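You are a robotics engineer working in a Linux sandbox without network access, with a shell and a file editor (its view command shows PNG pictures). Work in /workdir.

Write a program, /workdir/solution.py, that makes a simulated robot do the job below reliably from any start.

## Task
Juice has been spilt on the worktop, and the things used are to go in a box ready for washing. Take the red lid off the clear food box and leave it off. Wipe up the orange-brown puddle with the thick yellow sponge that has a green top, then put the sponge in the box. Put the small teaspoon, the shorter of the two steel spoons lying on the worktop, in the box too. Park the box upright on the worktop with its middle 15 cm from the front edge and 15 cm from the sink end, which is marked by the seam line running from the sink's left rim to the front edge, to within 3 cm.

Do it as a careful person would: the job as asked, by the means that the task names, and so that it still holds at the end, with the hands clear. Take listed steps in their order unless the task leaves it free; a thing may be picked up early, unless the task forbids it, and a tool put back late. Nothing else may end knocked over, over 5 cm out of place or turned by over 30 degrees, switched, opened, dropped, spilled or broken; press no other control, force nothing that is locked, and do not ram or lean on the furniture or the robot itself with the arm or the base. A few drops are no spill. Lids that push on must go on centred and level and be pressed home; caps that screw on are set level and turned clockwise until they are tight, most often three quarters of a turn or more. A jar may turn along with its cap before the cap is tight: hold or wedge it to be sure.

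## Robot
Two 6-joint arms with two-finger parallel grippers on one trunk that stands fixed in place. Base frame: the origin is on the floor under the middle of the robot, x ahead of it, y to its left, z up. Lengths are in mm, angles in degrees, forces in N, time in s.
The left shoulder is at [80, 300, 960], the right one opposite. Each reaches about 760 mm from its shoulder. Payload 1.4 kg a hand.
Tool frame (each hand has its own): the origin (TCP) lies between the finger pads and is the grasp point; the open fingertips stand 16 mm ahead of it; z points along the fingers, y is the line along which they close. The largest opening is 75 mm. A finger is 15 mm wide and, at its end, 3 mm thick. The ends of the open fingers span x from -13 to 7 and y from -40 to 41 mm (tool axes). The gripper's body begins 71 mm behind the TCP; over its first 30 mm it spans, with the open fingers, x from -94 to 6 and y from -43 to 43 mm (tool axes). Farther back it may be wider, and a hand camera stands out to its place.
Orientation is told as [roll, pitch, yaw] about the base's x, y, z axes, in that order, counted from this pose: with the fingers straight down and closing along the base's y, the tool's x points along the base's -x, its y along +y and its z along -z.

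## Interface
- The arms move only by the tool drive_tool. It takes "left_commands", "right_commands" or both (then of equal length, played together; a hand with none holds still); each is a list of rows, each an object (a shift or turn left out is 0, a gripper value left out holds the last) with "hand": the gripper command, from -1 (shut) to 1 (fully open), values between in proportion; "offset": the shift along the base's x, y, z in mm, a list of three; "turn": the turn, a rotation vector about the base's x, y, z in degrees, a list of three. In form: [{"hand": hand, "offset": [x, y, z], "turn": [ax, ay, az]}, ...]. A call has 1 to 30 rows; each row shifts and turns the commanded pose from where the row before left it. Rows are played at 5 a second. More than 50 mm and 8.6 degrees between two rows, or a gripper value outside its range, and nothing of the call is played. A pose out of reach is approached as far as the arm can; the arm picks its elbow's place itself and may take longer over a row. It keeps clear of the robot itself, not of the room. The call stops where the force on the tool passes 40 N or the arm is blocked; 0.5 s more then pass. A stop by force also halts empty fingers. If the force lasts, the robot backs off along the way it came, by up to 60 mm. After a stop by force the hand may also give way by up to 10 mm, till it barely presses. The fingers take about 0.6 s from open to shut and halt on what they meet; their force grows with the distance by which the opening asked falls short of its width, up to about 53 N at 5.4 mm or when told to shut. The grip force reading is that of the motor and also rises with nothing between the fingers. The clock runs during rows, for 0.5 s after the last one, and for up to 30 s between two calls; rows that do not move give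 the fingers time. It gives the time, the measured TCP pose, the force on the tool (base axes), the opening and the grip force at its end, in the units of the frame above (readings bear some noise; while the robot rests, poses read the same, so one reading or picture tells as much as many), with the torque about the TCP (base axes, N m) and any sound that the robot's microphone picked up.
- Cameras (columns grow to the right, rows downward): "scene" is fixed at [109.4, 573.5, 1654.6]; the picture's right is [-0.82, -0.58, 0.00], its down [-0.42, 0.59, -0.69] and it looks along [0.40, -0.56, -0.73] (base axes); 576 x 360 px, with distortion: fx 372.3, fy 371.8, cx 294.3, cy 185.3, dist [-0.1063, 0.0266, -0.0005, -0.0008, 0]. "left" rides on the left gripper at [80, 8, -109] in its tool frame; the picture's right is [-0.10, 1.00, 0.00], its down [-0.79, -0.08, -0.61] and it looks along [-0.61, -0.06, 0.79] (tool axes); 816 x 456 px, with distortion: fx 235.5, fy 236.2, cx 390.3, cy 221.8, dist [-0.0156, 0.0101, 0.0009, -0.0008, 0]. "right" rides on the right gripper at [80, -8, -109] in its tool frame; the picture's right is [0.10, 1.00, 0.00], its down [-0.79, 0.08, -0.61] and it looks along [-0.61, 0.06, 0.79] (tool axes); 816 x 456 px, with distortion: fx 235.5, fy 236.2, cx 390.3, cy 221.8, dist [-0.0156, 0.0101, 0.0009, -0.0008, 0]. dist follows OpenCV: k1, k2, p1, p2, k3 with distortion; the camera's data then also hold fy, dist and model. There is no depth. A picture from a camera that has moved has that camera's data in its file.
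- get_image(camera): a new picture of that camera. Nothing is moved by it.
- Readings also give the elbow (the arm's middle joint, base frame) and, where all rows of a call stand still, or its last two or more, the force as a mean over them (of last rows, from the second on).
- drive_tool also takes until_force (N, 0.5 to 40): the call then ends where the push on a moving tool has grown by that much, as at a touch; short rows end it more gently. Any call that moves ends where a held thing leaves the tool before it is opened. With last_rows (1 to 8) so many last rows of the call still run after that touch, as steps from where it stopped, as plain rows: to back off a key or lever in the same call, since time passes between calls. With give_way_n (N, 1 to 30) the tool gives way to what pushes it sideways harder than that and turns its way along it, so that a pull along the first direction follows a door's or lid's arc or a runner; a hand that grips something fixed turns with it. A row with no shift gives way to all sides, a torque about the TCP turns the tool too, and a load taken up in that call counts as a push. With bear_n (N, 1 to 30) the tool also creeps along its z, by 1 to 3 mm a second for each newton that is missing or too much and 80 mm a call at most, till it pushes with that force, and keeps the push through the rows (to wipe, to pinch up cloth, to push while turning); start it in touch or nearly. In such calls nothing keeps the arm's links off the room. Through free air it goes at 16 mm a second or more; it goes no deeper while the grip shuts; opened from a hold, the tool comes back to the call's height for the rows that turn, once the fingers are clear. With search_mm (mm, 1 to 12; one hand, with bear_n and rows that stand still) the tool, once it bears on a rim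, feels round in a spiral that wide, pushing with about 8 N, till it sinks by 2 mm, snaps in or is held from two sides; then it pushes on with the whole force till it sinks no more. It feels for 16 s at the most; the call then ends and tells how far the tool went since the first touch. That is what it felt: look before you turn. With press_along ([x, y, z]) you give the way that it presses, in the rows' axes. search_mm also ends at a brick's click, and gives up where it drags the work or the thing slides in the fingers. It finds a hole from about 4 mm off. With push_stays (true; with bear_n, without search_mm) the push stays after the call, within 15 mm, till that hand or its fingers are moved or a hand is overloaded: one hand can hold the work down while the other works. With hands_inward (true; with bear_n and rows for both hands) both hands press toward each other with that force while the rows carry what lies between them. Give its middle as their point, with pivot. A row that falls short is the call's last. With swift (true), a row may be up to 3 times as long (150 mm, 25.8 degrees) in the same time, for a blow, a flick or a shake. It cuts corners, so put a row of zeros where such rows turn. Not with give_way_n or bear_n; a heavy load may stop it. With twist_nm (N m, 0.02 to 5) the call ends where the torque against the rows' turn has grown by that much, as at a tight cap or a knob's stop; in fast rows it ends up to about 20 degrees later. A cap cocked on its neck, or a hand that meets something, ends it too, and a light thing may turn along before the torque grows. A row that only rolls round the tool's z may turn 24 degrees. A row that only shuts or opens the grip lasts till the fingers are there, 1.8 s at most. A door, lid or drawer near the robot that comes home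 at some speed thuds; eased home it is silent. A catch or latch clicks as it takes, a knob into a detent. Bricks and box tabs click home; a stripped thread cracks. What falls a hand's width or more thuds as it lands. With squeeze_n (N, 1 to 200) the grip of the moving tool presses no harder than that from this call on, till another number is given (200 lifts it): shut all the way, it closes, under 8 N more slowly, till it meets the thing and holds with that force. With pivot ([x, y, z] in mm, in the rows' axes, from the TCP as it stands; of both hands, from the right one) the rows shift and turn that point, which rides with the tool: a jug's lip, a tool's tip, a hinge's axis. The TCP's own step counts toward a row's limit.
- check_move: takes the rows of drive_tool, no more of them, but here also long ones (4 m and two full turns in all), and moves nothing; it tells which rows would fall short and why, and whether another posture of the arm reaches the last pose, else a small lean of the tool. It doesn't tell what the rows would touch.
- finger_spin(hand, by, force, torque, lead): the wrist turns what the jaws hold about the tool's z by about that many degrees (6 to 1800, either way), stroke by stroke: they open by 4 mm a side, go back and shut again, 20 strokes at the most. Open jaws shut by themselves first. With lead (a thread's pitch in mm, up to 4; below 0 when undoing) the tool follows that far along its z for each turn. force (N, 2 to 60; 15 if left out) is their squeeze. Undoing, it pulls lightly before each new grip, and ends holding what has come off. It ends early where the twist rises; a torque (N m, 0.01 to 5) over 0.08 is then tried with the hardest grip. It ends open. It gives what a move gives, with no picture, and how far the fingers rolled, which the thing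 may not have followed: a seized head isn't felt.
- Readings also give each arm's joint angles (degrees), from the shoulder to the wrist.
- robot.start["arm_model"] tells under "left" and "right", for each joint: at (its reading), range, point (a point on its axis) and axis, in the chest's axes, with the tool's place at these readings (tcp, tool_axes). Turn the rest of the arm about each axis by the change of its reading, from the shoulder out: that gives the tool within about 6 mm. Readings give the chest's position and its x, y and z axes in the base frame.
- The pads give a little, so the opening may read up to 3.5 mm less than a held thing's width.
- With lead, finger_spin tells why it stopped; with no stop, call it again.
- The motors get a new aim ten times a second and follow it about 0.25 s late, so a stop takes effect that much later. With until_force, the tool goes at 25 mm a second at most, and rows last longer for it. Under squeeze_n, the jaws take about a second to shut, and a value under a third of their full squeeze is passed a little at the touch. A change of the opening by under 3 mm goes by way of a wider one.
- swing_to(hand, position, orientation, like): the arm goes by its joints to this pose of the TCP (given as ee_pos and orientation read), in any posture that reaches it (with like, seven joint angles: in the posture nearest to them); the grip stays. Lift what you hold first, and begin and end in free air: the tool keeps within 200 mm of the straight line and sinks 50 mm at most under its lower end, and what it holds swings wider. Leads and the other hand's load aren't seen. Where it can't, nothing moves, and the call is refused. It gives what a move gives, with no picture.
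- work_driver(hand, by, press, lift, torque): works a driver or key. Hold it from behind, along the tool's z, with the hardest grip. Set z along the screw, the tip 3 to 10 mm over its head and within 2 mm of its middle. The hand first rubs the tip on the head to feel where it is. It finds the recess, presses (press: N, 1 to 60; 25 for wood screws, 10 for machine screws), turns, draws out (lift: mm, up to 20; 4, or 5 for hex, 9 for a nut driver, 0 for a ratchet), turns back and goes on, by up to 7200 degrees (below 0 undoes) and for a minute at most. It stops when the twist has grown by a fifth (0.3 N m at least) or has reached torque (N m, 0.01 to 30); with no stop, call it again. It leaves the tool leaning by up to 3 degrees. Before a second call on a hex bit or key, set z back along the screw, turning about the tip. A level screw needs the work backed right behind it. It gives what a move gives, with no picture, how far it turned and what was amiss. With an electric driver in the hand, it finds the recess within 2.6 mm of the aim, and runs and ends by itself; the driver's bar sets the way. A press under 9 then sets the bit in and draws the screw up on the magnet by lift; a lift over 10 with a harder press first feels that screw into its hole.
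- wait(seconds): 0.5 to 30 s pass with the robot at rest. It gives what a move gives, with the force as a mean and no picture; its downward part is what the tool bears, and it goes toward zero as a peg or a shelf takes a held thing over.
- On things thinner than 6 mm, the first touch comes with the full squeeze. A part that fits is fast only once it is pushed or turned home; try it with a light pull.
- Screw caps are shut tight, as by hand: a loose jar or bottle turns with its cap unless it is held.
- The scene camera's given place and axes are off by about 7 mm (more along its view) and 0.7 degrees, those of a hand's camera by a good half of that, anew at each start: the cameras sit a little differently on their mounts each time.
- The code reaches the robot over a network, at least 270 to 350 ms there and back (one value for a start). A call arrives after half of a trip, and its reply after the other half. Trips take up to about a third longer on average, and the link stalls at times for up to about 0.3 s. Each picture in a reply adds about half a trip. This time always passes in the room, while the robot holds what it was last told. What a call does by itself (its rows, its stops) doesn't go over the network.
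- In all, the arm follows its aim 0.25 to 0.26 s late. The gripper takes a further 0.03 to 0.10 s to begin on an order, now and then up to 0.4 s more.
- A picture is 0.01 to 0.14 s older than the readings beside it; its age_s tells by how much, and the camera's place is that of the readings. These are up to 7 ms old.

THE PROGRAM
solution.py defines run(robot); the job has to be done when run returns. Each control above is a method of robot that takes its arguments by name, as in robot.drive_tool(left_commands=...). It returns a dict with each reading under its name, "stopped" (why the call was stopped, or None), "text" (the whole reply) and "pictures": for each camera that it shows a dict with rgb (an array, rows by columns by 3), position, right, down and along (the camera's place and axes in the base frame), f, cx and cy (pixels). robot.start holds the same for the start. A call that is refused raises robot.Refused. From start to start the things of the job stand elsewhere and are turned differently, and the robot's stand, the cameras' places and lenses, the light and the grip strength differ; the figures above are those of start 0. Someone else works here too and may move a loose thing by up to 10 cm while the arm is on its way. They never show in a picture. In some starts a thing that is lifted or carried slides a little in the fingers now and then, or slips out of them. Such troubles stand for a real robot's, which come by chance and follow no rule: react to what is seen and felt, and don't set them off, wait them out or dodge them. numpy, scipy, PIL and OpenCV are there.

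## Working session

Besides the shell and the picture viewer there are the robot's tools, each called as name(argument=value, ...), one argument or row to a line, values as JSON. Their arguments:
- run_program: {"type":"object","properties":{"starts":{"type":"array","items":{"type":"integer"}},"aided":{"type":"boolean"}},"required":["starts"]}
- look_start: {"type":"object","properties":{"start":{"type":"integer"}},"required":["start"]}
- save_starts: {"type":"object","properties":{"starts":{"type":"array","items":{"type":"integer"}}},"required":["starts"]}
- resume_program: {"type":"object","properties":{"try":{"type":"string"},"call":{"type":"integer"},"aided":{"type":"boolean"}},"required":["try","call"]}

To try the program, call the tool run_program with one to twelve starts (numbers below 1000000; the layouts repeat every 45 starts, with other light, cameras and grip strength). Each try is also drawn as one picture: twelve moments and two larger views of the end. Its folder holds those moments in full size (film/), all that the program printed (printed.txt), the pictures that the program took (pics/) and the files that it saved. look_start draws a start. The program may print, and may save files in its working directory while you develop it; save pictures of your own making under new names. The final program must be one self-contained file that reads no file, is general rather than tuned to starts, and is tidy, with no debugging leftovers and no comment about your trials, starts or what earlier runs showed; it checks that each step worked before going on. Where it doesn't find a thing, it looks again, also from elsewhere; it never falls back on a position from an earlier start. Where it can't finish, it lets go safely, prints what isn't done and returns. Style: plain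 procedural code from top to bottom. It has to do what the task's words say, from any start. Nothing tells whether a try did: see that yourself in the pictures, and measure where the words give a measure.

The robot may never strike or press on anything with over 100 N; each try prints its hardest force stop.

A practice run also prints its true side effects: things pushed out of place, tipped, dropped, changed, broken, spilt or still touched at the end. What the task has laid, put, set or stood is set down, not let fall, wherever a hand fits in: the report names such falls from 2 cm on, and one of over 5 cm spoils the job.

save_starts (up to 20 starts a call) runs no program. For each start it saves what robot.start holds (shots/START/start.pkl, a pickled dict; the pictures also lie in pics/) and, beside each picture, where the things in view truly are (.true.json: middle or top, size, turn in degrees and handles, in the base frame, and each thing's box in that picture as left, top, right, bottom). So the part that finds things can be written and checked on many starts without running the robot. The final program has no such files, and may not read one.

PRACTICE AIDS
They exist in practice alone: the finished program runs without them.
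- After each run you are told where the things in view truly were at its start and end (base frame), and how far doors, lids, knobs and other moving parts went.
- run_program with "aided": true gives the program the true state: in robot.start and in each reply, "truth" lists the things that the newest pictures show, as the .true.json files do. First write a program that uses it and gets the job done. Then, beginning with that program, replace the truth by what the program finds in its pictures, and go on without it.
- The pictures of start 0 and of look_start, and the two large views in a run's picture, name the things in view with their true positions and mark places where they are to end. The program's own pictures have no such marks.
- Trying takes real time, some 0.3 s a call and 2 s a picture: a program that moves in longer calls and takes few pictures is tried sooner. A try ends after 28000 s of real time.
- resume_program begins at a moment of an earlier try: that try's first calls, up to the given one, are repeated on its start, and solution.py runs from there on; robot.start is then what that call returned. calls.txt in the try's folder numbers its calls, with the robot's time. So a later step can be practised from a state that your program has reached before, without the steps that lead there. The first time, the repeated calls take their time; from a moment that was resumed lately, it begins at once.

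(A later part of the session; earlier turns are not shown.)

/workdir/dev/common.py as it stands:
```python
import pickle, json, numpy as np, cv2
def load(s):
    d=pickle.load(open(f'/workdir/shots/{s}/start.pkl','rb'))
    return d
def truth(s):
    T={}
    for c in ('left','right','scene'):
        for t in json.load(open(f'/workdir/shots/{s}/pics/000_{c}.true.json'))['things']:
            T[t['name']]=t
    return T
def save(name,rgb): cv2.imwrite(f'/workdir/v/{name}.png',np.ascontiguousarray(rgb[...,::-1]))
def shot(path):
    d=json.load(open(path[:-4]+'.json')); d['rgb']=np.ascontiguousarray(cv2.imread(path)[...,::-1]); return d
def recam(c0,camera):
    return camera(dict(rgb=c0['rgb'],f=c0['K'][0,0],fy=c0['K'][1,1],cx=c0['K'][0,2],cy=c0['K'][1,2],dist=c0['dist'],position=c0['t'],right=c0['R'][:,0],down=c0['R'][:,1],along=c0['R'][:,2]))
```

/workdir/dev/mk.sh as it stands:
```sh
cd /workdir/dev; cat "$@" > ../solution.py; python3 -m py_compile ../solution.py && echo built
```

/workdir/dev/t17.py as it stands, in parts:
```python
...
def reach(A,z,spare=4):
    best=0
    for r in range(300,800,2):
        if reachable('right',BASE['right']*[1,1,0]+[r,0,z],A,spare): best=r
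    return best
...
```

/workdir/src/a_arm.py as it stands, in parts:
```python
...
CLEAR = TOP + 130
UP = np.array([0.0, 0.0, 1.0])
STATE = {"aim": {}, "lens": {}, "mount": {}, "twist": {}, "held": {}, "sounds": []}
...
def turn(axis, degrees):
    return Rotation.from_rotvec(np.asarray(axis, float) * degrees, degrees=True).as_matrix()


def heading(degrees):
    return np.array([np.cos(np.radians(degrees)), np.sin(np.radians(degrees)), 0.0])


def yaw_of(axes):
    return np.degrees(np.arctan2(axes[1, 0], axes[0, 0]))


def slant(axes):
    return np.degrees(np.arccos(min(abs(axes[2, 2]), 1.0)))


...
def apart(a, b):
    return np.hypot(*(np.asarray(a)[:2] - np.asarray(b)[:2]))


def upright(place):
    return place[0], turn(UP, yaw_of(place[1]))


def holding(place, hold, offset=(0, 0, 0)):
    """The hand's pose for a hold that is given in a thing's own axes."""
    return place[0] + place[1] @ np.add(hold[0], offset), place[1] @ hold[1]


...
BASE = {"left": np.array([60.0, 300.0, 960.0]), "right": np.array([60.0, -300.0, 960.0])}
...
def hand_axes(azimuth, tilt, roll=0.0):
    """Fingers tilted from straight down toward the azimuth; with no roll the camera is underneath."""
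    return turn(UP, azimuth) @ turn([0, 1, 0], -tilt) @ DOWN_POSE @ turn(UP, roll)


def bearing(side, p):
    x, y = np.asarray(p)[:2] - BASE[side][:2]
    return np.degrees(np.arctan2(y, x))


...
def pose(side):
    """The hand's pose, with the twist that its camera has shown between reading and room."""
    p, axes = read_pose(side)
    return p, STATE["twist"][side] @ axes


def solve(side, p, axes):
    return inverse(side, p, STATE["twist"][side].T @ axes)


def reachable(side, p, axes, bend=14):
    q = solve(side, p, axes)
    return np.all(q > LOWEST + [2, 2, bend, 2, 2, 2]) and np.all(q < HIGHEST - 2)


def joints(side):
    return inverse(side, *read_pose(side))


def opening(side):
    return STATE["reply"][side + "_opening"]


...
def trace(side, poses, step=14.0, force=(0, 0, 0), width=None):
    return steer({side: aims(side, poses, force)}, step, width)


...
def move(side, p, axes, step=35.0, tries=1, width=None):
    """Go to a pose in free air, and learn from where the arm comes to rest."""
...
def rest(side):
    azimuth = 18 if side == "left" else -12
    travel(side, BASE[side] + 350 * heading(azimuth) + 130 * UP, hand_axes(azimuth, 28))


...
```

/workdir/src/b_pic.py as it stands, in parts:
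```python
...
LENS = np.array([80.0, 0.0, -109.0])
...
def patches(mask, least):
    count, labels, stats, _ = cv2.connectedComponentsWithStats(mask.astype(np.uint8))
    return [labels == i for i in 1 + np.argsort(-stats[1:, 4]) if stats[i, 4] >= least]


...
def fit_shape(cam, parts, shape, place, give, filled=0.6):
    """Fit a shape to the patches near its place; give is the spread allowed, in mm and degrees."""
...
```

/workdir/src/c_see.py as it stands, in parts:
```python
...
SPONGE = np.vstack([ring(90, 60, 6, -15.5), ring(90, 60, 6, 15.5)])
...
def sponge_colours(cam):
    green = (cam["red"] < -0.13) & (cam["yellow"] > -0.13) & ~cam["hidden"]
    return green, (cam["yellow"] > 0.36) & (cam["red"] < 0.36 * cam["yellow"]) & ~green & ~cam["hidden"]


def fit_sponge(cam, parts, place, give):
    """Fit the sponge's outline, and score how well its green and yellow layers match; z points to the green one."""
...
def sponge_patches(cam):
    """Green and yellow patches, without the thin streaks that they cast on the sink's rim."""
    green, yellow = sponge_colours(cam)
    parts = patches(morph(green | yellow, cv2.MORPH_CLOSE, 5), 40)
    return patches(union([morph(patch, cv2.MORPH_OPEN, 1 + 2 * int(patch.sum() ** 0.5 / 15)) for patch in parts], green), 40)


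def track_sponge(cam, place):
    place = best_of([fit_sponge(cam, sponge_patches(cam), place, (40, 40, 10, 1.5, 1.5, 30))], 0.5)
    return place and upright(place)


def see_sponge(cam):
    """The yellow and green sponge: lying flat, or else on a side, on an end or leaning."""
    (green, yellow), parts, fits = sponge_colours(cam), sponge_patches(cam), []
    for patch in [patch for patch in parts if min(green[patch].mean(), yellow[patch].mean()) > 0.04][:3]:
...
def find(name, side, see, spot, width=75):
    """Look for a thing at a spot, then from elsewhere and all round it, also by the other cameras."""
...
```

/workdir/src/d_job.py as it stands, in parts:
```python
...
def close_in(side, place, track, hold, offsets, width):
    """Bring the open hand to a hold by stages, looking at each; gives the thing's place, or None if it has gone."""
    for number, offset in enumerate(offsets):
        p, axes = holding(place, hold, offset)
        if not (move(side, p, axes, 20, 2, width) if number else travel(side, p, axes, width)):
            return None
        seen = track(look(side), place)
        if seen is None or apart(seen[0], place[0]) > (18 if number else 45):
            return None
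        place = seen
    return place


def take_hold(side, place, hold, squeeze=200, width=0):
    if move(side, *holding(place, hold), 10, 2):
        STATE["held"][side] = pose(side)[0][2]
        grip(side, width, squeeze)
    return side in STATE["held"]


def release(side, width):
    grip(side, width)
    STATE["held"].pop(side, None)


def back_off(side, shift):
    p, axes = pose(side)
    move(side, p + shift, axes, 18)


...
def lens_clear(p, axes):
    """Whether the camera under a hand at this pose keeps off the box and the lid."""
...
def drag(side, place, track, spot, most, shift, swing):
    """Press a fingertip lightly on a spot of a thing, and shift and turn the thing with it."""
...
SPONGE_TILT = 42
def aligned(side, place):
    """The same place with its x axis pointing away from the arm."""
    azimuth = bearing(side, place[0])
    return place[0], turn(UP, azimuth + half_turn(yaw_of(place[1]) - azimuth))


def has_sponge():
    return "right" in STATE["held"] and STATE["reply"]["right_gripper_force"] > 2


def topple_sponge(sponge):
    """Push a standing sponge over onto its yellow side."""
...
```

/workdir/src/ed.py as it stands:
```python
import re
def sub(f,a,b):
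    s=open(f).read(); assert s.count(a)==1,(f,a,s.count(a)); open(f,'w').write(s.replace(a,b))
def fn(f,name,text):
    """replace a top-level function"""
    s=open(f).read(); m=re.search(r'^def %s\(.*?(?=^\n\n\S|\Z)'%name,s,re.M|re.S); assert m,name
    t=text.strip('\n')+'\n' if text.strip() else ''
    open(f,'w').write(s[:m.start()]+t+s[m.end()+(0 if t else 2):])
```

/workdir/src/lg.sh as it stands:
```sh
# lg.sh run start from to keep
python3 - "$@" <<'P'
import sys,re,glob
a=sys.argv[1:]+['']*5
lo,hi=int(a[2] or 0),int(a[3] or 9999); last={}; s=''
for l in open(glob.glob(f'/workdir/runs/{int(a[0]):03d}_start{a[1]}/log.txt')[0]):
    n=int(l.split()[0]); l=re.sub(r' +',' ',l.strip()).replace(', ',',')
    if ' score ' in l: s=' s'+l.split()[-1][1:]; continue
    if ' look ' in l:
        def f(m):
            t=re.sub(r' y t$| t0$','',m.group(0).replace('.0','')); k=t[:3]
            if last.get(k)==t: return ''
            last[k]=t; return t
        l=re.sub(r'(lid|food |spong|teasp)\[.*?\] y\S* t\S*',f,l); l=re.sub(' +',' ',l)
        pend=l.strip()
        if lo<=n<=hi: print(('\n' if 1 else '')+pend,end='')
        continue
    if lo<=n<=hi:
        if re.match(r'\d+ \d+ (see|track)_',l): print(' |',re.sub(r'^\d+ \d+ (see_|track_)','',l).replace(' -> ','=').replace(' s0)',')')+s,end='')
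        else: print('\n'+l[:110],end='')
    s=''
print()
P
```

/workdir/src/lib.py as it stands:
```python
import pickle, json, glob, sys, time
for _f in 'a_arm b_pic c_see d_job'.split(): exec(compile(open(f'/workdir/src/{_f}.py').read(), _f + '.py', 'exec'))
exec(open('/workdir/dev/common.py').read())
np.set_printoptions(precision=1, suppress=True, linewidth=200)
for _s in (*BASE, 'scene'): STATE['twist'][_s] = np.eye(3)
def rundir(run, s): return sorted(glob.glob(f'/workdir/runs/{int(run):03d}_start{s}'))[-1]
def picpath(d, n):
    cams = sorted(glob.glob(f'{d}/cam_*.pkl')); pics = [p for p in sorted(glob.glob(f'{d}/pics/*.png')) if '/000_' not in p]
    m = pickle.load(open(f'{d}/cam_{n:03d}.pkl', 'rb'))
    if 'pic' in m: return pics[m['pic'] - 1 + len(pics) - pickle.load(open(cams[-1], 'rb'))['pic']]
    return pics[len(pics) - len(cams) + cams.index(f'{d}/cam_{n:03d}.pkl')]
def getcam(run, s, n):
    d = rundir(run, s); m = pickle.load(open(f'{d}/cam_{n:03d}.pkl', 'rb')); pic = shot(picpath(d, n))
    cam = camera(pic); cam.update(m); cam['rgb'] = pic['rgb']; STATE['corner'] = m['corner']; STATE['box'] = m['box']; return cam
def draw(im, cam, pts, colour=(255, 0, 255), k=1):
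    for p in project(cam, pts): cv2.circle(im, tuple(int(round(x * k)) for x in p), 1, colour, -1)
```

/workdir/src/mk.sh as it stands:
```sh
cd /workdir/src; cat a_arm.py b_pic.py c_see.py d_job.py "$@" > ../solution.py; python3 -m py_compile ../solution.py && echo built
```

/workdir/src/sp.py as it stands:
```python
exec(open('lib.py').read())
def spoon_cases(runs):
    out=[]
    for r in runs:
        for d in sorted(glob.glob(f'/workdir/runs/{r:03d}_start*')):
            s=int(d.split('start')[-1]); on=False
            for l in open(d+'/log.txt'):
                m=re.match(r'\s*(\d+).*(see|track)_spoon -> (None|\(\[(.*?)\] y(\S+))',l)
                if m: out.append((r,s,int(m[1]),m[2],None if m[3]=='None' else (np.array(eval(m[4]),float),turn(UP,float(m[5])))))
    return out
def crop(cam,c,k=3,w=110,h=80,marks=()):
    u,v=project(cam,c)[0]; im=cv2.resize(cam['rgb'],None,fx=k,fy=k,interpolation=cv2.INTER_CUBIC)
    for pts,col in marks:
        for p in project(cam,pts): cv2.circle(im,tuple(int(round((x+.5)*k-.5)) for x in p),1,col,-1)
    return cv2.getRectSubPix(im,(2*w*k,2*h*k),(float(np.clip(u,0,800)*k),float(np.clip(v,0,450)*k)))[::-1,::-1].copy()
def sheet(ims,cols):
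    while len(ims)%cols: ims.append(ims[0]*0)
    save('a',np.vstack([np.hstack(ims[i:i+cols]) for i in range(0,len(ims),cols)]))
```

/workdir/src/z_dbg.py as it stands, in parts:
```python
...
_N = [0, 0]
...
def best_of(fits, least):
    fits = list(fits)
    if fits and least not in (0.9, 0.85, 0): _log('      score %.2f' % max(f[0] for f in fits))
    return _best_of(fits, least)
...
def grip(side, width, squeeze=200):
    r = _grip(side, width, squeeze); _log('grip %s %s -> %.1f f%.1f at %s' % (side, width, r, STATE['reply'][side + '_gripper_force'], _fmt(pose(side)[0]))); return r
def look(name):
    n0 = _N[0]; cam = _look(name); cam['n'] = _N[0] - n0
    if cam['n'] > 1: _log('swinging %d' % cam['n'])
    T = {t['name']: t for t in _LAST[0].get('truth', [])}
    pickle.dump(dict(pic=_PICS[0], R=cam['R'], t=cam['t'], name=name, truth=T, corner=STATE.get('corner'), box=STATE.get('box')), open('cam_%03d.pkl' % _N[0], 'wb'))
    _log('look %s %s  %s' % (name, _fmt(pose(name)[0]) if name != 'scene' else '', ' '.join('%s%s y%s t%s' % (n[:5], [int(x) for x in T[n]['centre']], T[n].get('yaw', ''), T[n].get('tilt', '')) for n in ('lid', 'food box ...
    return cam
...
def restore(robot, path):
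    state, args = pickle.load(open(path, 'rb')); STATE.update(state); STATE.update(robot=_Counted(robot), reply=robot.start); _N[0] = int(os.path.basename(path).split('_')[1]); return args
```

```bash
cd /workdir/src; sh lg.sh 59 3; python3 sh.py 59 3 149-200 3 0.9 200 100 620 400
```

```text
146 243 > drag(right,([543,-216,940] y84 s0),track_sponge,[-25.02,-11.55,13],75,[-63,-11,0],-30.00)
150 248 swinging 3
150 248 look right [501,-246,1034] lid[437,547,913] y-1 t3 food [445,65,930] y21 spong[549,-219,926] teasp[692,249,907] y-3 | sponge=([543,-218,949] y78) s.65
153 251 look right [537,-245,993] | sponge=([543,-217,947] y81) s.59
155 254 look right [534,-242,963] spong[549,-216,919]
157 255 look right [520,-245,965] spong[544,-218,925]
159 257 look right [504,-248,964] spong[547,-218,924]
161 259 look right [486,-247,960] spong[549,-219,927]
163 260 look right [472,-248,959]
165 262 look right [476,-248,993]
8
```

View /workdir/v/a.png

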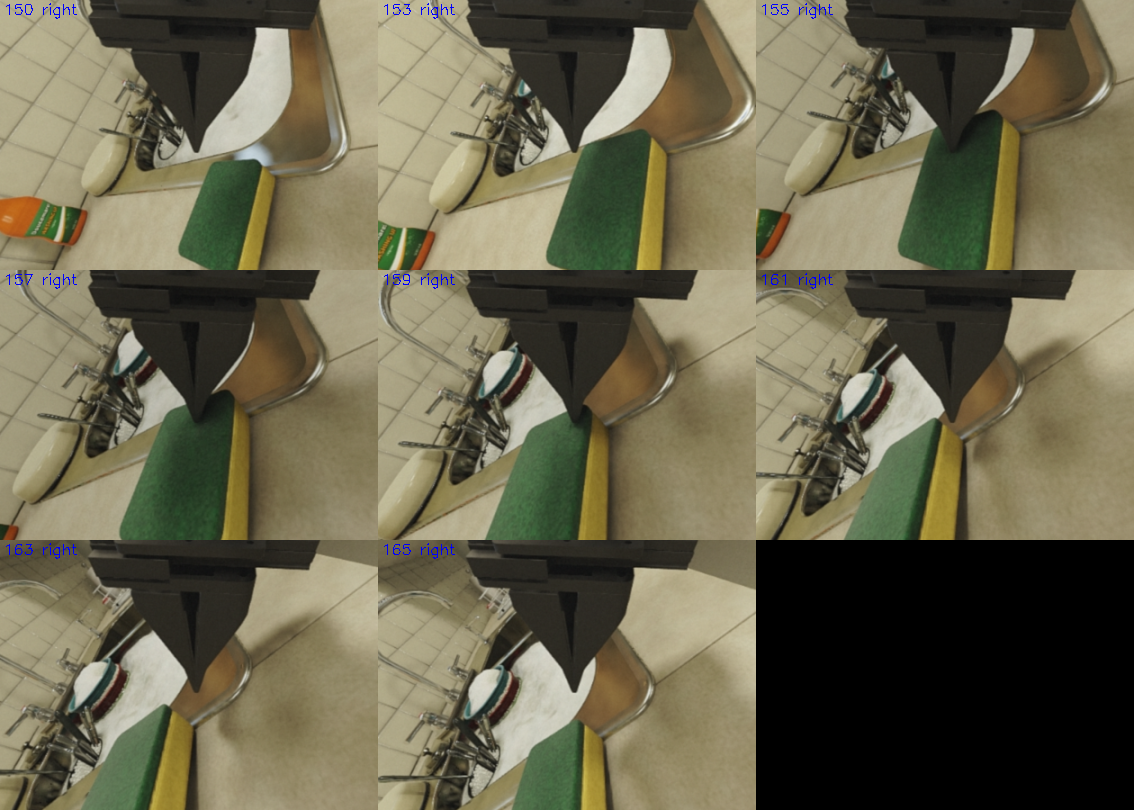

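```bash
cd /workdir/src; python3 - <<'P'
exec(open('lib.py').read())
for c,yaw in (([543,-216,938],84),([548,-236,947],86)):
  for tilt in (25,33,42,50):
    for skew in (0,8,15,22):
        hold=(np.array([0,0,10.]),hand_axes(-skew,tilt)); pl=(np.array(c,float),turn(UP,yaw))
        print(tilt,skew,solve('right',*holding(pl,hold)).round(),solve('right',*holding(pl,hold,(-12,0,30))).round(),solve('right',*holding(pl,hold,(-45,0,70))).round())
  break
P
```

```text
25 0 [  6.  55.  30.  89.  24. -76.] [  5.  56.  22.  98.  25. -78.] [  1.  50.  22. 105.  25. -82.]
25 8 [  7.  50.  40.  81.  23. -68.] [  5.  56.  22.  94.  24. -69.] [  1.  50.  22. 101.  24. -73.]
25 15 [  7.  47.  46.  75.  22. -60.] [  5.  50.  33.  86.  22. -61.] [  1.  51.  22.  98.  23. -66.]
25 22 [  7.  44.  51.  70.  20. -52.] [  6.  46.  40.  80.  21. -54.] [  2.  51.  22.  95.  22. -58.]
33 0 [  4.  51.  39.  84.  32. -79.] [  2.  56.  22.  97.  33. -80.] [ -2.  51.  22. 104.  33. -85.]
33 8 [  4.  45.  50.  74.  31. -69.] [  2.  48.  38.  84.  31. -71.] [ -2.  51.  22.  99.  32. -75.]
33 15 [  4.  41.  57.  66.  30. -61.] [  3.  43.  47.  75.  30. -62.] [ -1.  51.  22.  95.  31. -67.]
33 22 [  5.  38.  63.  60.  27. -53.] [  3.  39.  54.  68.  28. -54.] [ -1.  43.  37.  83.  29. -59.]
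42 0 [  1.  49.  46.  79.  42. -81.] [ -1.  53.  31.  91.  42. -83.] [ -5.  53.  22. 105.  42. -88.]
42 8 [  1.  42.  58.  67.  40. -70.] [ -1.  43.  49.  76.  41. -72.] [ -5.  53.  22.  97.  41. -77.]
42 15 [  1.  37.  67.  57.  38. -61.] [ -0.  38.  59.  66.  39. -63.] [ -4.  42.  42.  82.  40. -68.]
42 22 [  2.  33.  74.  49.  35. -52.] [  0.  33.  67.  57.  36. -54.] [ -4.  36.  53.  71.  38. -59.]
50 0 [ -2.  48.  50.  77.  50. -83.] [ -3.  51.  38.  88.  50. -86.] [ -7.  54.  22. 106.  50. -92.]
50 8 [ -2.  40.  65.  61.  48. -71.] [ -3.  41.  56.  70.  49. -73.] [ -7.  47.  36.  89.  50. -79.]
50 15 [ -1.  34.  74.  49.  46. -61.] [ -3.  34.  67.  58.  47. -63.] [ -7.  37.  53.  74.  48. -69.]
50 22 [ -0.  30.  82.  39.  43. -51.] [ -2.  29.  76.  47.  44. -53.] [ -6.  31.  64.  62.  45. -58.]
```

```bash
cd /workdir/src; python3 - <<'P'
from ed import *
fn('d_job.py','take_sponge','''
def sponge_hold(sponge):
    """A hold across the sponge's width that is within easy reach, if there is one."""
    inward = np.sign(bearing("right", sponge[0]) - yaw_of(sponge[1]))
    for back, skew in ((0, 0), (-8, 0), (0, 6), (-8, 6), (0, 12), (-8, 12)):
        hold = np.array([back, 0, 10.0]), hand_axes(inward * skew, SPONGE_TILT)
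        if reachable("right", *holding(sponge, hold, (-12, 0, 30)), 24) and lens_clear(*holding(sponge, hold)):
            return hold
    return None


def take_sponge(spot):
    """Pick the sponge up; one that lies far off or crosswise is first drawn nearer, unless it sticks."""
    dragged_at = np.zeros(3)
    for attempt in range(8):
        release("right", 75)
        sponge = find("sponge", "right", see_sponge, spot)
        spot = sponge[0]
        if slant(sponge[1]) > 25:
            topple_sponge(sponge)
            continue
        sponge = aligned("right", sponge)
        hold, off = sponge_hold(sponge), yaw_of(sponge[1]) - bearing("right", spot)
        if hold is None or (abs(off) > 45 and apart(spot, dragged_at) > 10):
            askew = np.sin(np.radians(off))
            shift = -heading(bearing("right", spot)) * np.clip(apart(spot, BASE["right"]) - 560, 25 + 40 * abs(askew), 160)
            drag("right", sponge, track_sponge, [-26 * abs(askew), -12 * askew, 13], 75, shift, -np.clip(off, -30, 30))
            dragged_at, spot = spot, spot + shift
            continue
        sponge = close_in("right", sponge, track_sponge, hold, ((-35, 0, 65), (-12, 0, 30)), 75)
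        if sponge and take_hold("right", sponge, hold, width=28):
            back_off("right", 50 * UP)
            if has_sponge():
                return hold
    raise RuntimeError("the sponge could not be picked up")
''')
P
cat > /tmp/exp.py <<'P'

def run(robot):
    a = restore(robot, '/workdir/runs/058_start3/st_146_drag.pkl')
    STATE['lens'] = {s: LENS + [0, 8 if s == 'left' else -8, 0] for s in BASE}
    try: take_sponge(a[1][0])
    except RuntimeError as e: print(e)
    look("right"); rest("right"); look("right")
P
sh mk.sh z_dbg.py /tmp/exp.py
```

```text
built
```

resume_program(
  try="058_start3",
  call=146,
  aided=true,
)

```text
start 3: the program ran to its end; ended at 377 s after 81 calls; force stops 1, the hardest at 40 N; side effects: sponge was laid on the spill, not wiped over it; picture: runs/060_start3/film.png
truly, at the start (base frame, mm): food box middle [570.0, 50.0, 930.0], turned 0.0 degrees; sponge middle [548.0, -238.0, 945.0]; teaspoon middle [692.0, 249.0, 907.0], turned -3.0 degrees; worktop top [710.0, 520.0, 900.0], turned -90.0 degrees; scouring pad middle [480.0, 400.0, 905.0]; top kitchen drawer middle [572.0, 85.0, 777.0], slid to 0.0 (shut 0.0, open 475.0); lid middle [570.0, 50.0, 959.0], turned 0.0 degrees; second kitchen drawer middle [572.0, 85.0, 634.0], slid to 0.0 (shut 0.0, open 475.0)
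truly, at the end (base frame, mm): food box middle [445.0, 65.0, 930.0], turned 21.0 degrees; sponge middle [549.0, -219.0, 926.0]; teaspoon middle [692.0, 249.0, 907.0], turned -3.0 degrees; worktop top [710.0, 520.0, 900.0], turned -90.0 degrees; scouring pad middle [480.0, 400.0, 905.0]; lid middle [437.0, 547.0, 913.0], turned -1.0 degrees; mug middle [460.0, 684.0, 954.0], turned -90.0 degrees; plain spoon middle [706.0, 442.0, 905.0], turned -2.0 degrees; side plate middle [710.0, 600.0, 910.0], turned -60.0 degrees
truly, parts that move: top kitchen drawer slides from 0 (shut) to 475 (open) mm: 0 at the start, 0 to 0 on the way, 0 at the end; second kitchen drawer slides from 0 (shut) to 475 (open) mm: 0 at the start, 0 to 0 on the way, 0 at the end
the sponge could not be picked up
```

```bash
cd /workdir/src; sh lg.sh 60 3 | cut -c1-170 | head -50
```

```text
146 243 > take_sponge([543,-216,940])
147 244 grip right 75 -> 75.0 f0.0 at [498,-244,1049]
149 245 look right [493,-224,1043] lid[437,547,913] y-1 t3 food [445,65,930] y21 spong[549,-219,926] teasp[692,249,907] y-3 | sponge=([542,-215,941] y-96 s11) s.95
149 245 > drag(right,([542,-215,941] y84 s0),track_sponge,[-24.97,-11.53,13],75,[-62,-11,0],-30.00)
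151 250 look right [500,-245,1036] | sponge=([542,-218,949] y78) s.68
154 253 look right [541,-245,999] | sponge=([544,-216,947] y80) s.59
158 262 grip right 75 -> 75.0 f0.1 at [480,-249,993]
161 267 look right [477,-227,1038] | sponge=([544,-216,939] y-96 s11) s.94
166 275 swinging 3
166 275 look right [570,-256,1008] | sponge=None s.29
167 277 grip right 75 -> 75.0 f0.1 at [569,-256,1008]
170 281 look right [462,-221,1049] | sponge=([542,-215,940] y-97 s11) s.95
172 286 look right [612,-256,1045] | sponge=None s.25
173 287 grip right 75 -> 75.0 f0.0 at [612,-256,1048]
175 291 look right [488,-221,1022] | sponge=([543,-215,935] y76) s.74
178 297 look right [533,-247,1015] | sponge=None s.39
179 298 grip right 75 -> 75.0 f0.0 at [534,-248,1015]
181 302 look right [490,-224,1042] | sponge=([542,-215,941] y-96 s11) s.94
187 311 swinging 5
187 311 look right [626,-257,984] | sponge=None s.31
188 312 grip right 75 -> 75.0 f0.0 at [626,-257,984]
193 319 swinging 3
193 319 look right [477,-224,1031] | sponge=([542,-216,941] y-97 s10) s.95
199 328 swinging 5
199 328 look right [623,-255,1011] | sponge=None s.28
200 330 grip right 75 -> 75.0 f0.1 at [623,-255,1011]
203 334 look right [487,-224,1041] | sponge=([530,-218,926] y-98 s10) s.94
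203 334 > drag(right,([530,-218,926] y82 s0),track_sponge,[-24.72,-11.41,13],75,[-62,-11,0],-30.00)
205 339 look right [482,-248,1021] | sponge=([543,-218,951] y76) s.61
208 342 look right [537,-245,997] | sponge=([544,-216,947] y79) s.57
212 350 grip right 75 -> 75.0 f0.0 at [468,-250,988]
215 356 look right [458,-231,1031] spong[549,-219,927] | sponge=([545,-217,940] y-96 s12) s.95
215 356 > drag(right,([545,-217,940] y84 s0),track_sponge,[-25.06,-11.57,13],75,[-63,-11,0],-30.00)
217 361 look right [501,-248,1034] | sponge=([543,-219,949] y78) s.59
220 365 look right [537,-246,992] | sponge=([543,-217,947] y80) s.54
224 371 look right [469,-251,988] spong[549,-219,926]
227 377 look right [404,-371,1090]
```

```bash
cd /workdir/src; grep -n '!!' ../runs/060_start3/log.txt | cut -c1-150; python3 - <<'P'
from ed import *
fn('a_arm.py','travel','''
def eased(side, p, axes):
    """The pose with the fingers tilted outward by as much as brings it within reach."""
    tilted = [turn(np.cross(UP, heading(bearing(side, p))), -lean) @ axes for lean in range(0, 31, 5)]
    return p, next((hand for hand in tilted if reachable(side, p, hand)), axes)


def travel(side, p, axes, width=None, height=CLEAR):
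    """Go to a pose by way of a height at which the hand clears what stands on the worktop."""
    here, hand = pose(side)
    if here[2] < height - 15 and not move(side, *eased(side, np.r_[here[:2], height], hand)):
        return False
    if p[2] < height - 15 and not trace(side, [eased(side, np.r_[p[:2], height], axes)], 45.0, width=width):
        return False
    return move(side, *eased(side, p, axes), 45.0, width=width)
''')
sub('d_job.py','''        if not (move(side, p, axes, 20, 2, width) if number else travel(side, p, axes, width)):''','''        if not (move(side, p, axes, 20, 2, width) if number else travel(side, p, axes, width)):''')
P
sh mk.sh z_dbg.py /tmp/exp.py
```

```text
built
```

resume_program(
  try="058_start3",
  call=146,
  aided=true,
)

```text
start 3: the program ran to its end; ended at 343 s after 56 calls; force stops 0; side effects: sponge was laid on the spill, not wiped over it; picture: runs/061_start3/film.png
truly, at the start (base frame, mm): food box middle [570.0, 50.0, 930.0], turned 0.0 degrees; sponge middle [548.0, -238.0, 945.0]; teaspoon middle [692.0, 249.0, 907.0], turned -3.0 degrees; worktop top [710.0, 520.0, 900.0], turned -90.0 degrees; scouring pad middle [480.0, 400.0, 905.0]; top kitchen drawer middle [572.0, 85.0, 777.0], slid to 0.0 (shut 0.0, open 475.0); lid middle [570.0, 50.0, 959.0], turned 0.0 degrees; second kitchen drawer middle [572.0, 85.0, 634.0], slid to 0.0 (shut 0.0, open 475.0)
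truly, at the end (base frame, mm): food box middle [445.0, 65.0, 930.0], turned 21.0 degrees; sponge middle [549.0, -219.0, 926.0]; teaspoon middle [692.0, 249.0, 907.0], turned -3.0 degrees; worktop top [710.0, 520.0, 900.0], turned -90.0 degrees; scouring pad middle [480.0, 400.0, 905.0]; lid middle [437.0, 547.0, 913.0], turned -1.0 degrees; mug middle [460.0, 684.0, 954.0], turned -90.0 degrees; plain spoon middle [706.0, 442.0, 905.0], turned -2.0 degrees; side plate middle [710.0, 600.0, 910.0], turned -60.0 degrees
truly, parts that move: top kitchen drawer slides from 0 (shut) to 475 (open) mm: 0 at the start, 0 to 0 on the way, 0 at the end; second kitchen drawer slides from 0 (shut) to 475 (open) mm: 0 at the start, 0 to 0 on the way, 0 at the end
the sponge could not be picked up
```

```bash
cd /workdir/src; sh lg.sh 61 3 158 300| cut -c1-170 | head -40;  awk '$1>158 && $1<180' ../runs/061_start3/joints.txt | sed 's/  */ /g; s/read.*\] p/p/' | cut -c1-170
```

```text
158 262 grip right 75 -> 75.0 f0.1 at [479,-249,996]
161 268 look right [471,-227,1032] | sponge=([544,-216,938] y-96 s11) s.94
164 274 look right [540,-252,1009] | sponge=None s.25
165 276 grip right 75 -> 75.0 f0.2 at [540,-252,1009]
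168 280 look right [491,-224,1044] | sponge=([543,-215,941] y-97 s11) s.94
170 285 look right [538,-248,1019] | sponge=None s.36
171 287 grip right 75 -> 75.0 f0.1 at [538,-248,1019]
175 292 swinging 3
175 292 look right [493,-224,1043] | sponge=([542,-215,941] y-97 s11) s.94
177 296 look right [545,-251,1021] | sponge=None s.39
178 298 grip right 75 -> 75.0 f0.2 at [546,-251,1022]
180 302 look right [487,-224,1042] | sponge=([543,-215,941] y-96 s11) s.95
182 306 look right [536,-249,1024] | sponge=None s.35
183 308 grip right 75 -> 75.0 f0.1 at [536,-249,1024]
185 311 look right [490,-225,1043] | sponge=([543,-215,942] y-97 s11) s.95
187 316 look right [537,-250,1023] | sponge=None s.31
188 318 grip right 75 -> 75.0 f0.0 at [537,-250,1023]
190 321 look right [491,-225,1047] | sponge=([542,-215,941] y-97 s10) s.96
192 326 look right [542,-252,1021] | sponge=None s.33
193 328 grip right 75 -> 75.0 f0.1 at [542,-252,1021]
197 332 swinging 3
197 332 look right [489,-224,1047] | sponge=([542,-215,941] y-96 s11) s.95
199 338 look right [544,-248,1022] | sponge=None s.38
200 338 look right [544,-248,1022]
202 343 look right [393,-371,1087]
159 right rows 5 aim [ 13.6 -12.1 143.4 -19.8 -30.2 113.6] q [ 13.1 -10.6 142.2 -20.6 -29.9 113.4] p [483, -251, 1033] F [4, 1, 2]
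160 right rows 20 aim [ 9.6 30.6 53.7 79.7 0.9 0. ] q [ 9.6 30.7 52.6 80.2 1. 0.3] p [471, -227, 1032] F [-3, 1, -1]
162 right rows 11 aim [ -4.5 39.2 46. 79.1 44.4 -79. ] q [ -4.3 39.8 43.9 80.8 43.6 -79.3] p [543, -252, 1031] F [-6, 2, -4]
163 right rows 1 aim [ -4.5 36.2 53.8 74. 44.4 -78.4] q [ -4.3 38. 52.1 75.5 43.6 -78.8] p [540, -252, 1009] F [-3, 2, -1]
165 right rows 2 aim [ -4.5 37.3 52.7 75.1 44. -78.4] q [ -4.3 38. 52. 75.5 43.6 -78.7] p [540, -252, 1009] F [2, 0, 0]
166 right rows 1 aim [ -4.5 41. 42.4 82.5 43.9 -78.4] q [ -4.3 40. 42.2 81.6 43.8 -78.8] p [544, -252, 1037] F [-13, 4, -7]
167 right rows 11 aim [10.1 22.1 64.6 64.3 -0.6 -0.5] q [10.1 22.6 64.3 64.9 0.1 -0.9] p [491, -224, 1044] F [-1, -1, -2]
169 right rows 11 aim [ -4.3 36.9 53. 74.6 44.4 -79.2] q [ -4. 35.6 54.2 73.9 44.2 -78.8] p [538, -248, 1019] F [-1, 1, 0]
171 right rows 2 aim [ -4.2 36.3 53.7 74.2 44.4 -79.2] q [ -4. 35.7 54.1 74. 44.2 -78.8] p [538, -248, 1019] F [-3, 1, 0]
172 right rows 11 aim [10.2 22. 64.6 64.4 -0.4 -0.5] q [ 9.8 23.1 64. 64.8 0.6 -1. ] p [493, -224, 1042] F [1, 0, -1]
176 right rows 12 aim [ -4.5 41.4 45.1 83.3 44.9 -88. ] q [ -4.5 41.2 44.1 82.1 45.3 -87.6] p [545, -251, 1021] F [-13, 4, -7]
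178 right rows 2 aim [ -4.5 41.4 44.6 82.5 44.9 -87.9] q [ -4.5 41.2 43.9 82.1 45.2 -87.5] p [546, -251, 1022] F [-7, 2, -3]
179 right rows 12 aim [10.3 21.6 65.3 64.1 -0.7 -0.3] q [ 9.7 20.9 67.2 63.1 1. 0.1] p [487, -224, 1042] F [6, 1, 3]
```

```bash
cd /workdir/src; python3 sh.py 61 3 161-170 2 0.7
```

```text
4
```

View /workdir/v/a.png

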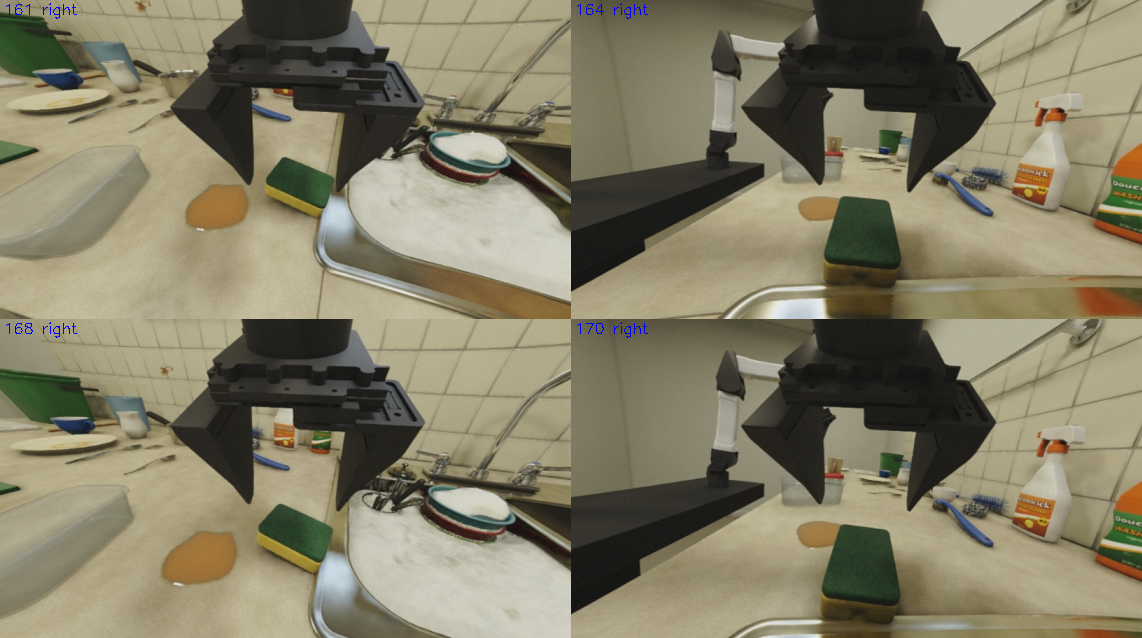

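```bash
cd /workdir/src; python3 - <<'P'
exec(open('sp.py').read())
ims=[]
for n in (164,170,177):
    cam=getcam(61,3,n); parts=sponge_patches(cam); pr=(np.array([543,-215,941.]),turn(UP,84))
    for lean in (1.5,5,10):
        s0,pl=fit_shape(cam,parts,SPONGE,pr,(40,40,10,lean,lean,30)); s1,_=fit_sponge(cam,parts,pr,(40,40,10,lean,lean,30))
        print(n,lean,'%.2f %.2f'%(s0,s1),pl[0],'%.0f %.0f'%(yaw_of(pl[1]),slant(pl[1])))
    g,y=sponge_colours(cam); im=cam['rgb']; im[g]=(0,255,0); im[y]=(255,255,0); im[cam['hidden']]=(0,0,255)
    ims.append(crop(cam,pl[0],2,90,90,[(SPONGE@pl[1].T+pl[0],(255,0,255))]))
sheet(ims,3)
P
```

```text
164 1.5 0.39 0.24 [ 546.5 -248.   939.6] 83 1
164 5 0.55 0.38 [ 546.4 -244.   936.8] 82 6
164 10 0.61 0.46 [ 546.4 -242.8  937. ] 83 14
170 1.5 0.68 0.36 [ 548.6 -225.1  942.8] 82 1
170 5 0.85 0.47 [ 549.1 -222.6  940.3] 81 4
170 10 0.89 0.50 [ 549.1 -222.3  939.9] 81 5
177 1.5 0.73 0.39 [ 549.  -226.4  943.6] 82 1
177 5 0.78 0.44 [ 549.3 -224.9  941.7] 82 3
177 10 0.82 0.48 [ 549.4 -224.   940.3] 82 5
```

View /workdir/v/a.png

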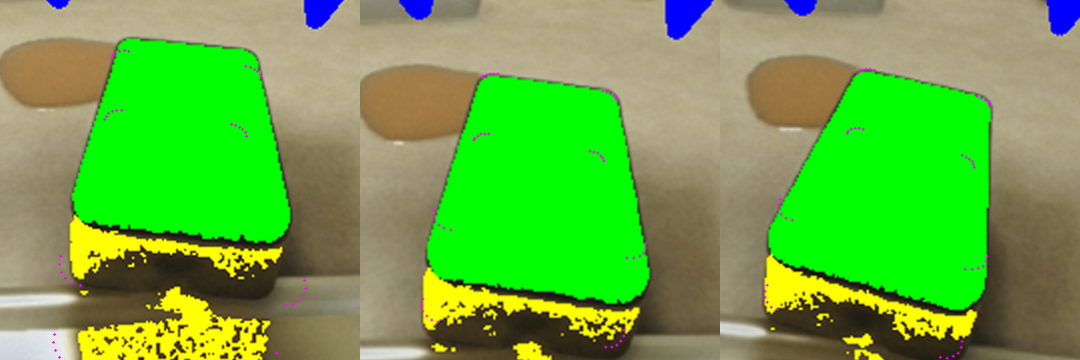

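```bash
cd /workdir/src; python3 - <<'P'
from ed import *
fn('c_see.py','track_sponge','''
def track_sponge(cam, place):
    """In deep shadow the foam doesn't look yellow, so the green layer is also fitted alone."""
    give = (40, 40, 10, 3, 3, 30)
    top = fit_shape(cam, patches(sponge_colours(cam)[0], 40), np.maximum(SPONGE, [-45, -30, 7]), place, give)
    place = best_of([fit_sponge(cam, sponge_patches(cam), place, give), (0.8 * top[0], top[1])], 0.5)
    return place and upright(place)
''')
P
python3 - <<'P'
exec(open('sp.py').read())
C=[(61,3,n,(np.array([543,-215,941.]),turn(UP,84))) for n in (164,170,177)]+[(58,3,n,(np.array([543,-215,941.]),turn(UP,84))) for n in (148,150,162)]
for d in sorted(glob.glob('/workdir/runs/055_start*'))[:9]:
    s=int(d.split('start')[-1]); prev=None
    for l in open(d+'/log.txt'):
        m=re.match(r'\s*(\d+).*(see|track)_sponge -> \(\[(.*?)\] y(\S+)',l)
        if m:
            if m[2]=='track' and s!=3: C.append((55,s,int(m[1]),prev))
            prev=(np.array(eval(m[3]),float),turn(UP,float(m[4])))
E=[]
for r,s,n,pr in C:
    cam=getcam(r,s,n); give=(40,40,10,3,3,30)
    t=fit_shape(cam, patches(sponge_colours(cam)[0], 40), np.maximum(SPONGE, [-45, -30, 7]), pr, give); w=fit_sponge(cam, sponge_patches(cam), pr, give)
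    if r>55: print(r,n,'%.2f %.2f'%(t[0],w[0]),t[1][0],w[1][0],'%.0f'%slant(t[1][1]))
    else: E.append([t[0],w[0],*((t[1][0]-w[1][0])@upright(pr)[1])])
print(np.mean(E,0).round(2).tolist(),np.std(E,0).round(2).tolist(),np.min(E,0).round(2).tolist())
P
sh mk.sh z_dbg.py /tmp/exp.py
```

```text
61 164 0.75 0.29 [ 548.5 -228.9  939.2] [ 546.3 -245.3  936.9] 4
61 170 0.78 0.42 [ 548.2 -228.6  938.5] [ 548.8 -223.6  941.4] 4
61 177 0.77 0.42 [ 548.9 -229.5  939.2] [ 549.1 -225.6  942.7] 4
58 148 0.79 0.74 [ 546.1 -219.7  947.1] [ 542.4 -217.8  949.6] 2
58 150 0.61 0.65 [ 548.  -216.9  942.4] [ 544.8 -215.3  945.4] 3
58 162 0.59 0.67 [ 546.9 -217.4  943.1] [ 543.8 -215.5  945. ] 3
[0.98, 0.91, 0.45, -0.4, -0.5] [0.02, 0.05, 1.19, 0.59, 0.64] [0.92, 0.78, -2.23, -2.5, -2.24]
built
```

resume_program(
  try="058_start3",
  call=146,
  aided=true,
)

```text
start 3: the program ran to its end; ended at 315 s after 50 calls; force stops 0; side effects: sponge was laid on the spill, not wiped over it; picture: runs/062_start3/film.png
truly, at the start (base frame, mm): food box middle [570.0, 50.0, 930.0], turned 0.0 degrees; sponge middle [548.0, -238.0, 945.0]; teaspoon middle [692.0, 249.0, 907.0], turned -3.0 degrees; worktop top [710.0, 520.0, 900.0], turned -90.0 degrees; scouring pad middle [480.0, 400.0, 905.0]; top kitchen drawer middle [572.0, 85.0, 777.0], slid to 0.0 (shut 0.0, open 475.0); lid middle [570.0, 50.0, 959.0], turned 0.0 degrees; second kitchen drawer middle [572.0, 85.0, 634.0], slid to 0.0 (shut 0.0, open 475.0)
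truly, at the end (base frame, mm): food box middle [445.0, 65.0, 930.0], turned 21.0 degrees; sponge middle [546.0, -239.0, 946.0]; teaspoon middle [692.0, 249.0, 907.0], turned -3.0 degrees; worktop top [710.0, 520.0, 900.0], turned -90.0 degrees; scouring pad middle [480.0, 400.0, 905.0]; lid middle [437.0, 547.0, 913.0], turned -1.0 degrees; mug middle [460.0, 684.0, 954.0], turned -90.0 degrees; slim teaspoon middle [781.0, -374.0, 826.0], turned 1.0 degrees; slim teaspoon middle [782.0, -383.0, 826.0], turned 12.0 degrees; patterned fork middle [789.0, -411.0, 833.0], turned 47.0 degrees; patterned spoon middle [799.0, -410.0, 833.0], turned 60.0 degrees; small whisk middle [813.0, -428.0, 845.0], turned 84.0 degrees; small fork middle [816.0, -423.0, 830.0], turned 138.0 degrees; mug middle [796.0, -399.0, 798.0], turned -162.0 degrees; small fork middle [825.0, -422.0, 832.0], turned 155.0 degrees; long spoon middle [857.0, -396.0, 870.0], turned -158.0 degrees
truly, parts that move: top kitchen drawer slides from 0 (shut) to 475 (open) mm: 0 at the start, 0 to 0 on the way, 0 at the end; second kitchen drawer slides from 0 (shut) to 475 (open) mm: 0 at the start, 0 to 0 on the way, 0 at the end
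```

```bash
cd /workdir/src; sh lg.sh 62 3 158 300| cut -c1-170 | head -30;  awk '$1>165 && $1<176' ../runs/062_start3/joints.txt | sed 's/  */ /g; s/read.*\] p/p/' | cut -c1-170
```

```text
158 262 grip right 75 -> 75.0 f0.1 at [479,-251,993]
161 268 look right [473,-227,1034] | sponge=([543,-217,938] y-96 s11) s.94
164 274 look right [548,-253,1011] | sponge=([548,-227,937] y83) s.61
169 279 swinging 3
169 279 look right [545,-239,964] | sponge=([549,-226,934] y82) s.53
172 284 !! ['right'] stopped in row 2 (right hand): the held thing left the tool; the commanded pose is now th
173 285 grip right 28 -> 29.0 f5.9 at [546,-224,949]
174 287 !! ['right'] stopped in row 3 (right hand): the held thing left the tool; the commanded pose is now th
175 288 grip right 75 -> 74.6 f0.1 at [558,-232,992]
178 292 look right [485,-224,1044] spong[550,-217,928] | sponge=([543,-213,943] y-97 s12) s.94
182 299 swinging 3
182 299 look right [539,-250,1025] | sponge=([549,-228,939] y82) s.62
185 302 look right [547,-240,979] | sponge=([550,-225,936] y80) s.52
188 307 grip right 28 -> 29.4 f9.6 at [550,-223,950]
189 309 take_sponge -> ([0,0,10] y180 s42)
192 310 swinging 3
192 310 look right [560,-238,983] spong[559,-230,950]
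193 313 !! ['right'] stopped in row 2 (right hand): the held thing left the tool; the commanded pose is now th
196 314 swinging 3
196 314 look right [550,-237,1041] spong[546,-239,946]
166 right rows 1 aim [ -2.3 45.6 44.6 81.5 43.2 -83.1] q [ -2.4 47.6 44.3 81.6 42.6 -83.6] p [545, -239, 965] F [12, -1, 2]
170 right rows 3 aim [ -0.5 42.4 58. 68.1 42.1 -79.3] q [ -0.7 42.2 58.8 69.2 42.2 -79.8] p [541, -226, 943] F [11, -1, 2]
171 right rows 1 aim [ -0.5 43.6 57. 68.1 42.8 -79.3] q [ -0.6 42.4 58.1 68.9 42.4 -79.1] p [544, -225, 946] F [-1, 0, -1]
172 right rows 2 aim [ -0.5 43.1 57.5 68.6 42.8 -79.3] q [ -0.6 42.4 57.7 68.7 43. -79. ] p [546, -224, 949] F [1, 0, 0]
173 right rows 2 aim [ -0.6 42.4 57.7 68.7 43. -79. ] q [ -0.7 42.4 57.6 68.8 43. -79.1] p [546, -224, 949] F [3, 0, 2]
174 right rows 3 aim [ -0.6 46.6 39.3 83.3 43. -79. ] q [ -1.2 47. 39.5 80. 41.7 -79.3] p [560, -232, 993] F [4, 0, 1]
175 right rows 2 aim [ -1.2 47. 39.5 80. 41.7 -79.3] q [ -1.2 46.9 39.6 80.4 41.7 -79.1] p [558, -232, 992] F [3, -1, 2]
```

```bash
cd /workdir/src; python3 - <<'P'
from ed import *
sub('c_see.py','(0.8 * top[0], top[1])]','top]')
P
cat > /tmp/exp.py <<'P'

def run(robot):
    a = restore(robot, '/workdir/runs/062_start3/st_146_take_sponge.pkl'); _N[0] = 188
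    STATE['lens'] = {s: LENS + [0, 8 if s == 'left' else -8, 0] for s in BASE}
    for s in BASE: STATE['aim'][s] = joints(s)
    look('right')
    grip("right", 0)
    p, axes = pose('right')
    for d in (15, 30, 45, 60, 80):
        trace('right', [(p + [0, d, 3], axes)], 8); look('right'); print(d, pose('right')[0], STATE['reply']['right_force'], opening('right'), STATE['reply']['right_gripper_force'])
P
sh mk.sh z_dbg.py /tmp/exp.py
```

```text
built
```

resume_program(
  try="062_start3",
  call=188,
  aided=true,
)

```text
start 3: the program ran to its end; ended at 320 s after 12 calls; force stops 0; side effects: sponge is still touched; sponge was laid on the spill, not wiped over it; picture: runs/063_start3/film.png
truly, at the start (base frame, mm): food box middle [570.0, 50.0, 930.0], turned 0.0 degrees; sponge middle [548.0, -238.0, 945.0]; teaspoon middle [692.0, 249.0, 907.0], turned -3.0 degrees; worktop top [710.0, 520.0, 900.0], turned -90.0 degrees; scouring pad middle [480.0, 400.0, 905.0]; top kitchen drawer middle [572.0, 85.0, 777.0], slid to 0.0 (shut 0.0, open 475.0); lid middle [570.0, 50.0, 959.0], turned 0.0 degrees; second kitchen drawer middle [572.0, 85.0, 634.0], slid to 0.0 (shut 0.0, open 475.0)
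truly, at the end (base frame, mm): food box middle [445.0, 65.0, 930.0], turned 21.0 degrees; sponge middle [553.0, -206.0, 919.0]; teaspoon middle [692.0, 249.0, 907.0], turned -3.0 degrees; worktop top [710.0, 520.0, 900.0], turned -90.0 degrees; scouring pad middle [480.0, 400.0, 905.0]; lid middle [437.0, 547.0, 913.0], turned -1.0 degrees; slim teaspoon middle [781.0, -374.0, 826.0], turned 1.0 degrees; slim teaspoon middle [782.0, -383.0, 826.0], turned 12.0 degrees; mug middle [460.0, 684.0, 954.0], turned -90.0 degrees; patterned fork middle [789.0, -411.0, 833.0], turned 47.0 degrees; top kitchen drawer middle [572.0, 85.0, 777.0], slid to 0.0 (shut 0.0, open 475.0); patterned spoon middle [799.0, -410.0, 833.0], turned 60.0 degrees; mug middle [796.0, -399.0, 798.0], turned -162.0 degrees; small fork middle [816.0, -423.0, 830.0], turned 138.0 degrees; small whisk middle [813.0, -428.0, 845.0], turned 84.0 degrees; small fork middle [825.0, -422.0, 832.0], turned 155.0 degrees
truly, parts that move: top kitchen drawer slides from 0 (shut) to 475 (open) mm: 0 at the start, 0 to 0 on the way, 0 at the end; second kitchen drawer slides from 0 (shut) to 475 (open) mm: 0 at the start, 0 to 0 on the way, 0 at the end
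15 [ 551.7 -218.7  953.1] [13.5, -3.9, 2.0] 7.7 20.8
30 [ 552.1 -213.3  952.8] [6.0, -4.5, 1.0] 7.7 21.1
45 [ 553.  -209.2  950.6] [-4.7, -6.9, -1.1] 7.7 20.8
60 [ 555.1 -204.3  951.2] [2.7, -7.7, 1.0] 7.7 20.7
80 [ 555.7 -198.9  950.3] [-0.1, -10.2, 0.6] 7.7 20.9
```

```bash
cd /workdir/src; sh lg.sh 63 3 | cut -c1-170 | head -30; python3 sh.py 63 3 189-220 3 0.9 200 100 620 456
```

```text
189 307 look right [550,-223,950] lid[437,547,913] y-1 t3 food [445,65,930] y21 spong[550,-217,927] teasp[692,249,907] y-3
190 310 grip right 0 -> 7.7 f21.3 at [551,-223,952]
192 312 look right [552,-219,953] spong[550,-214,921]
194 314 look right [552,-213,953] spong[550,-211,921]
196 315 look right [553,-209,951] spong[551,-210,920]
198 317 look right [555,-204,951] spong[552,-208,920]
200 320 look right [556,-199,950] spong[553,-206,919]
6
```

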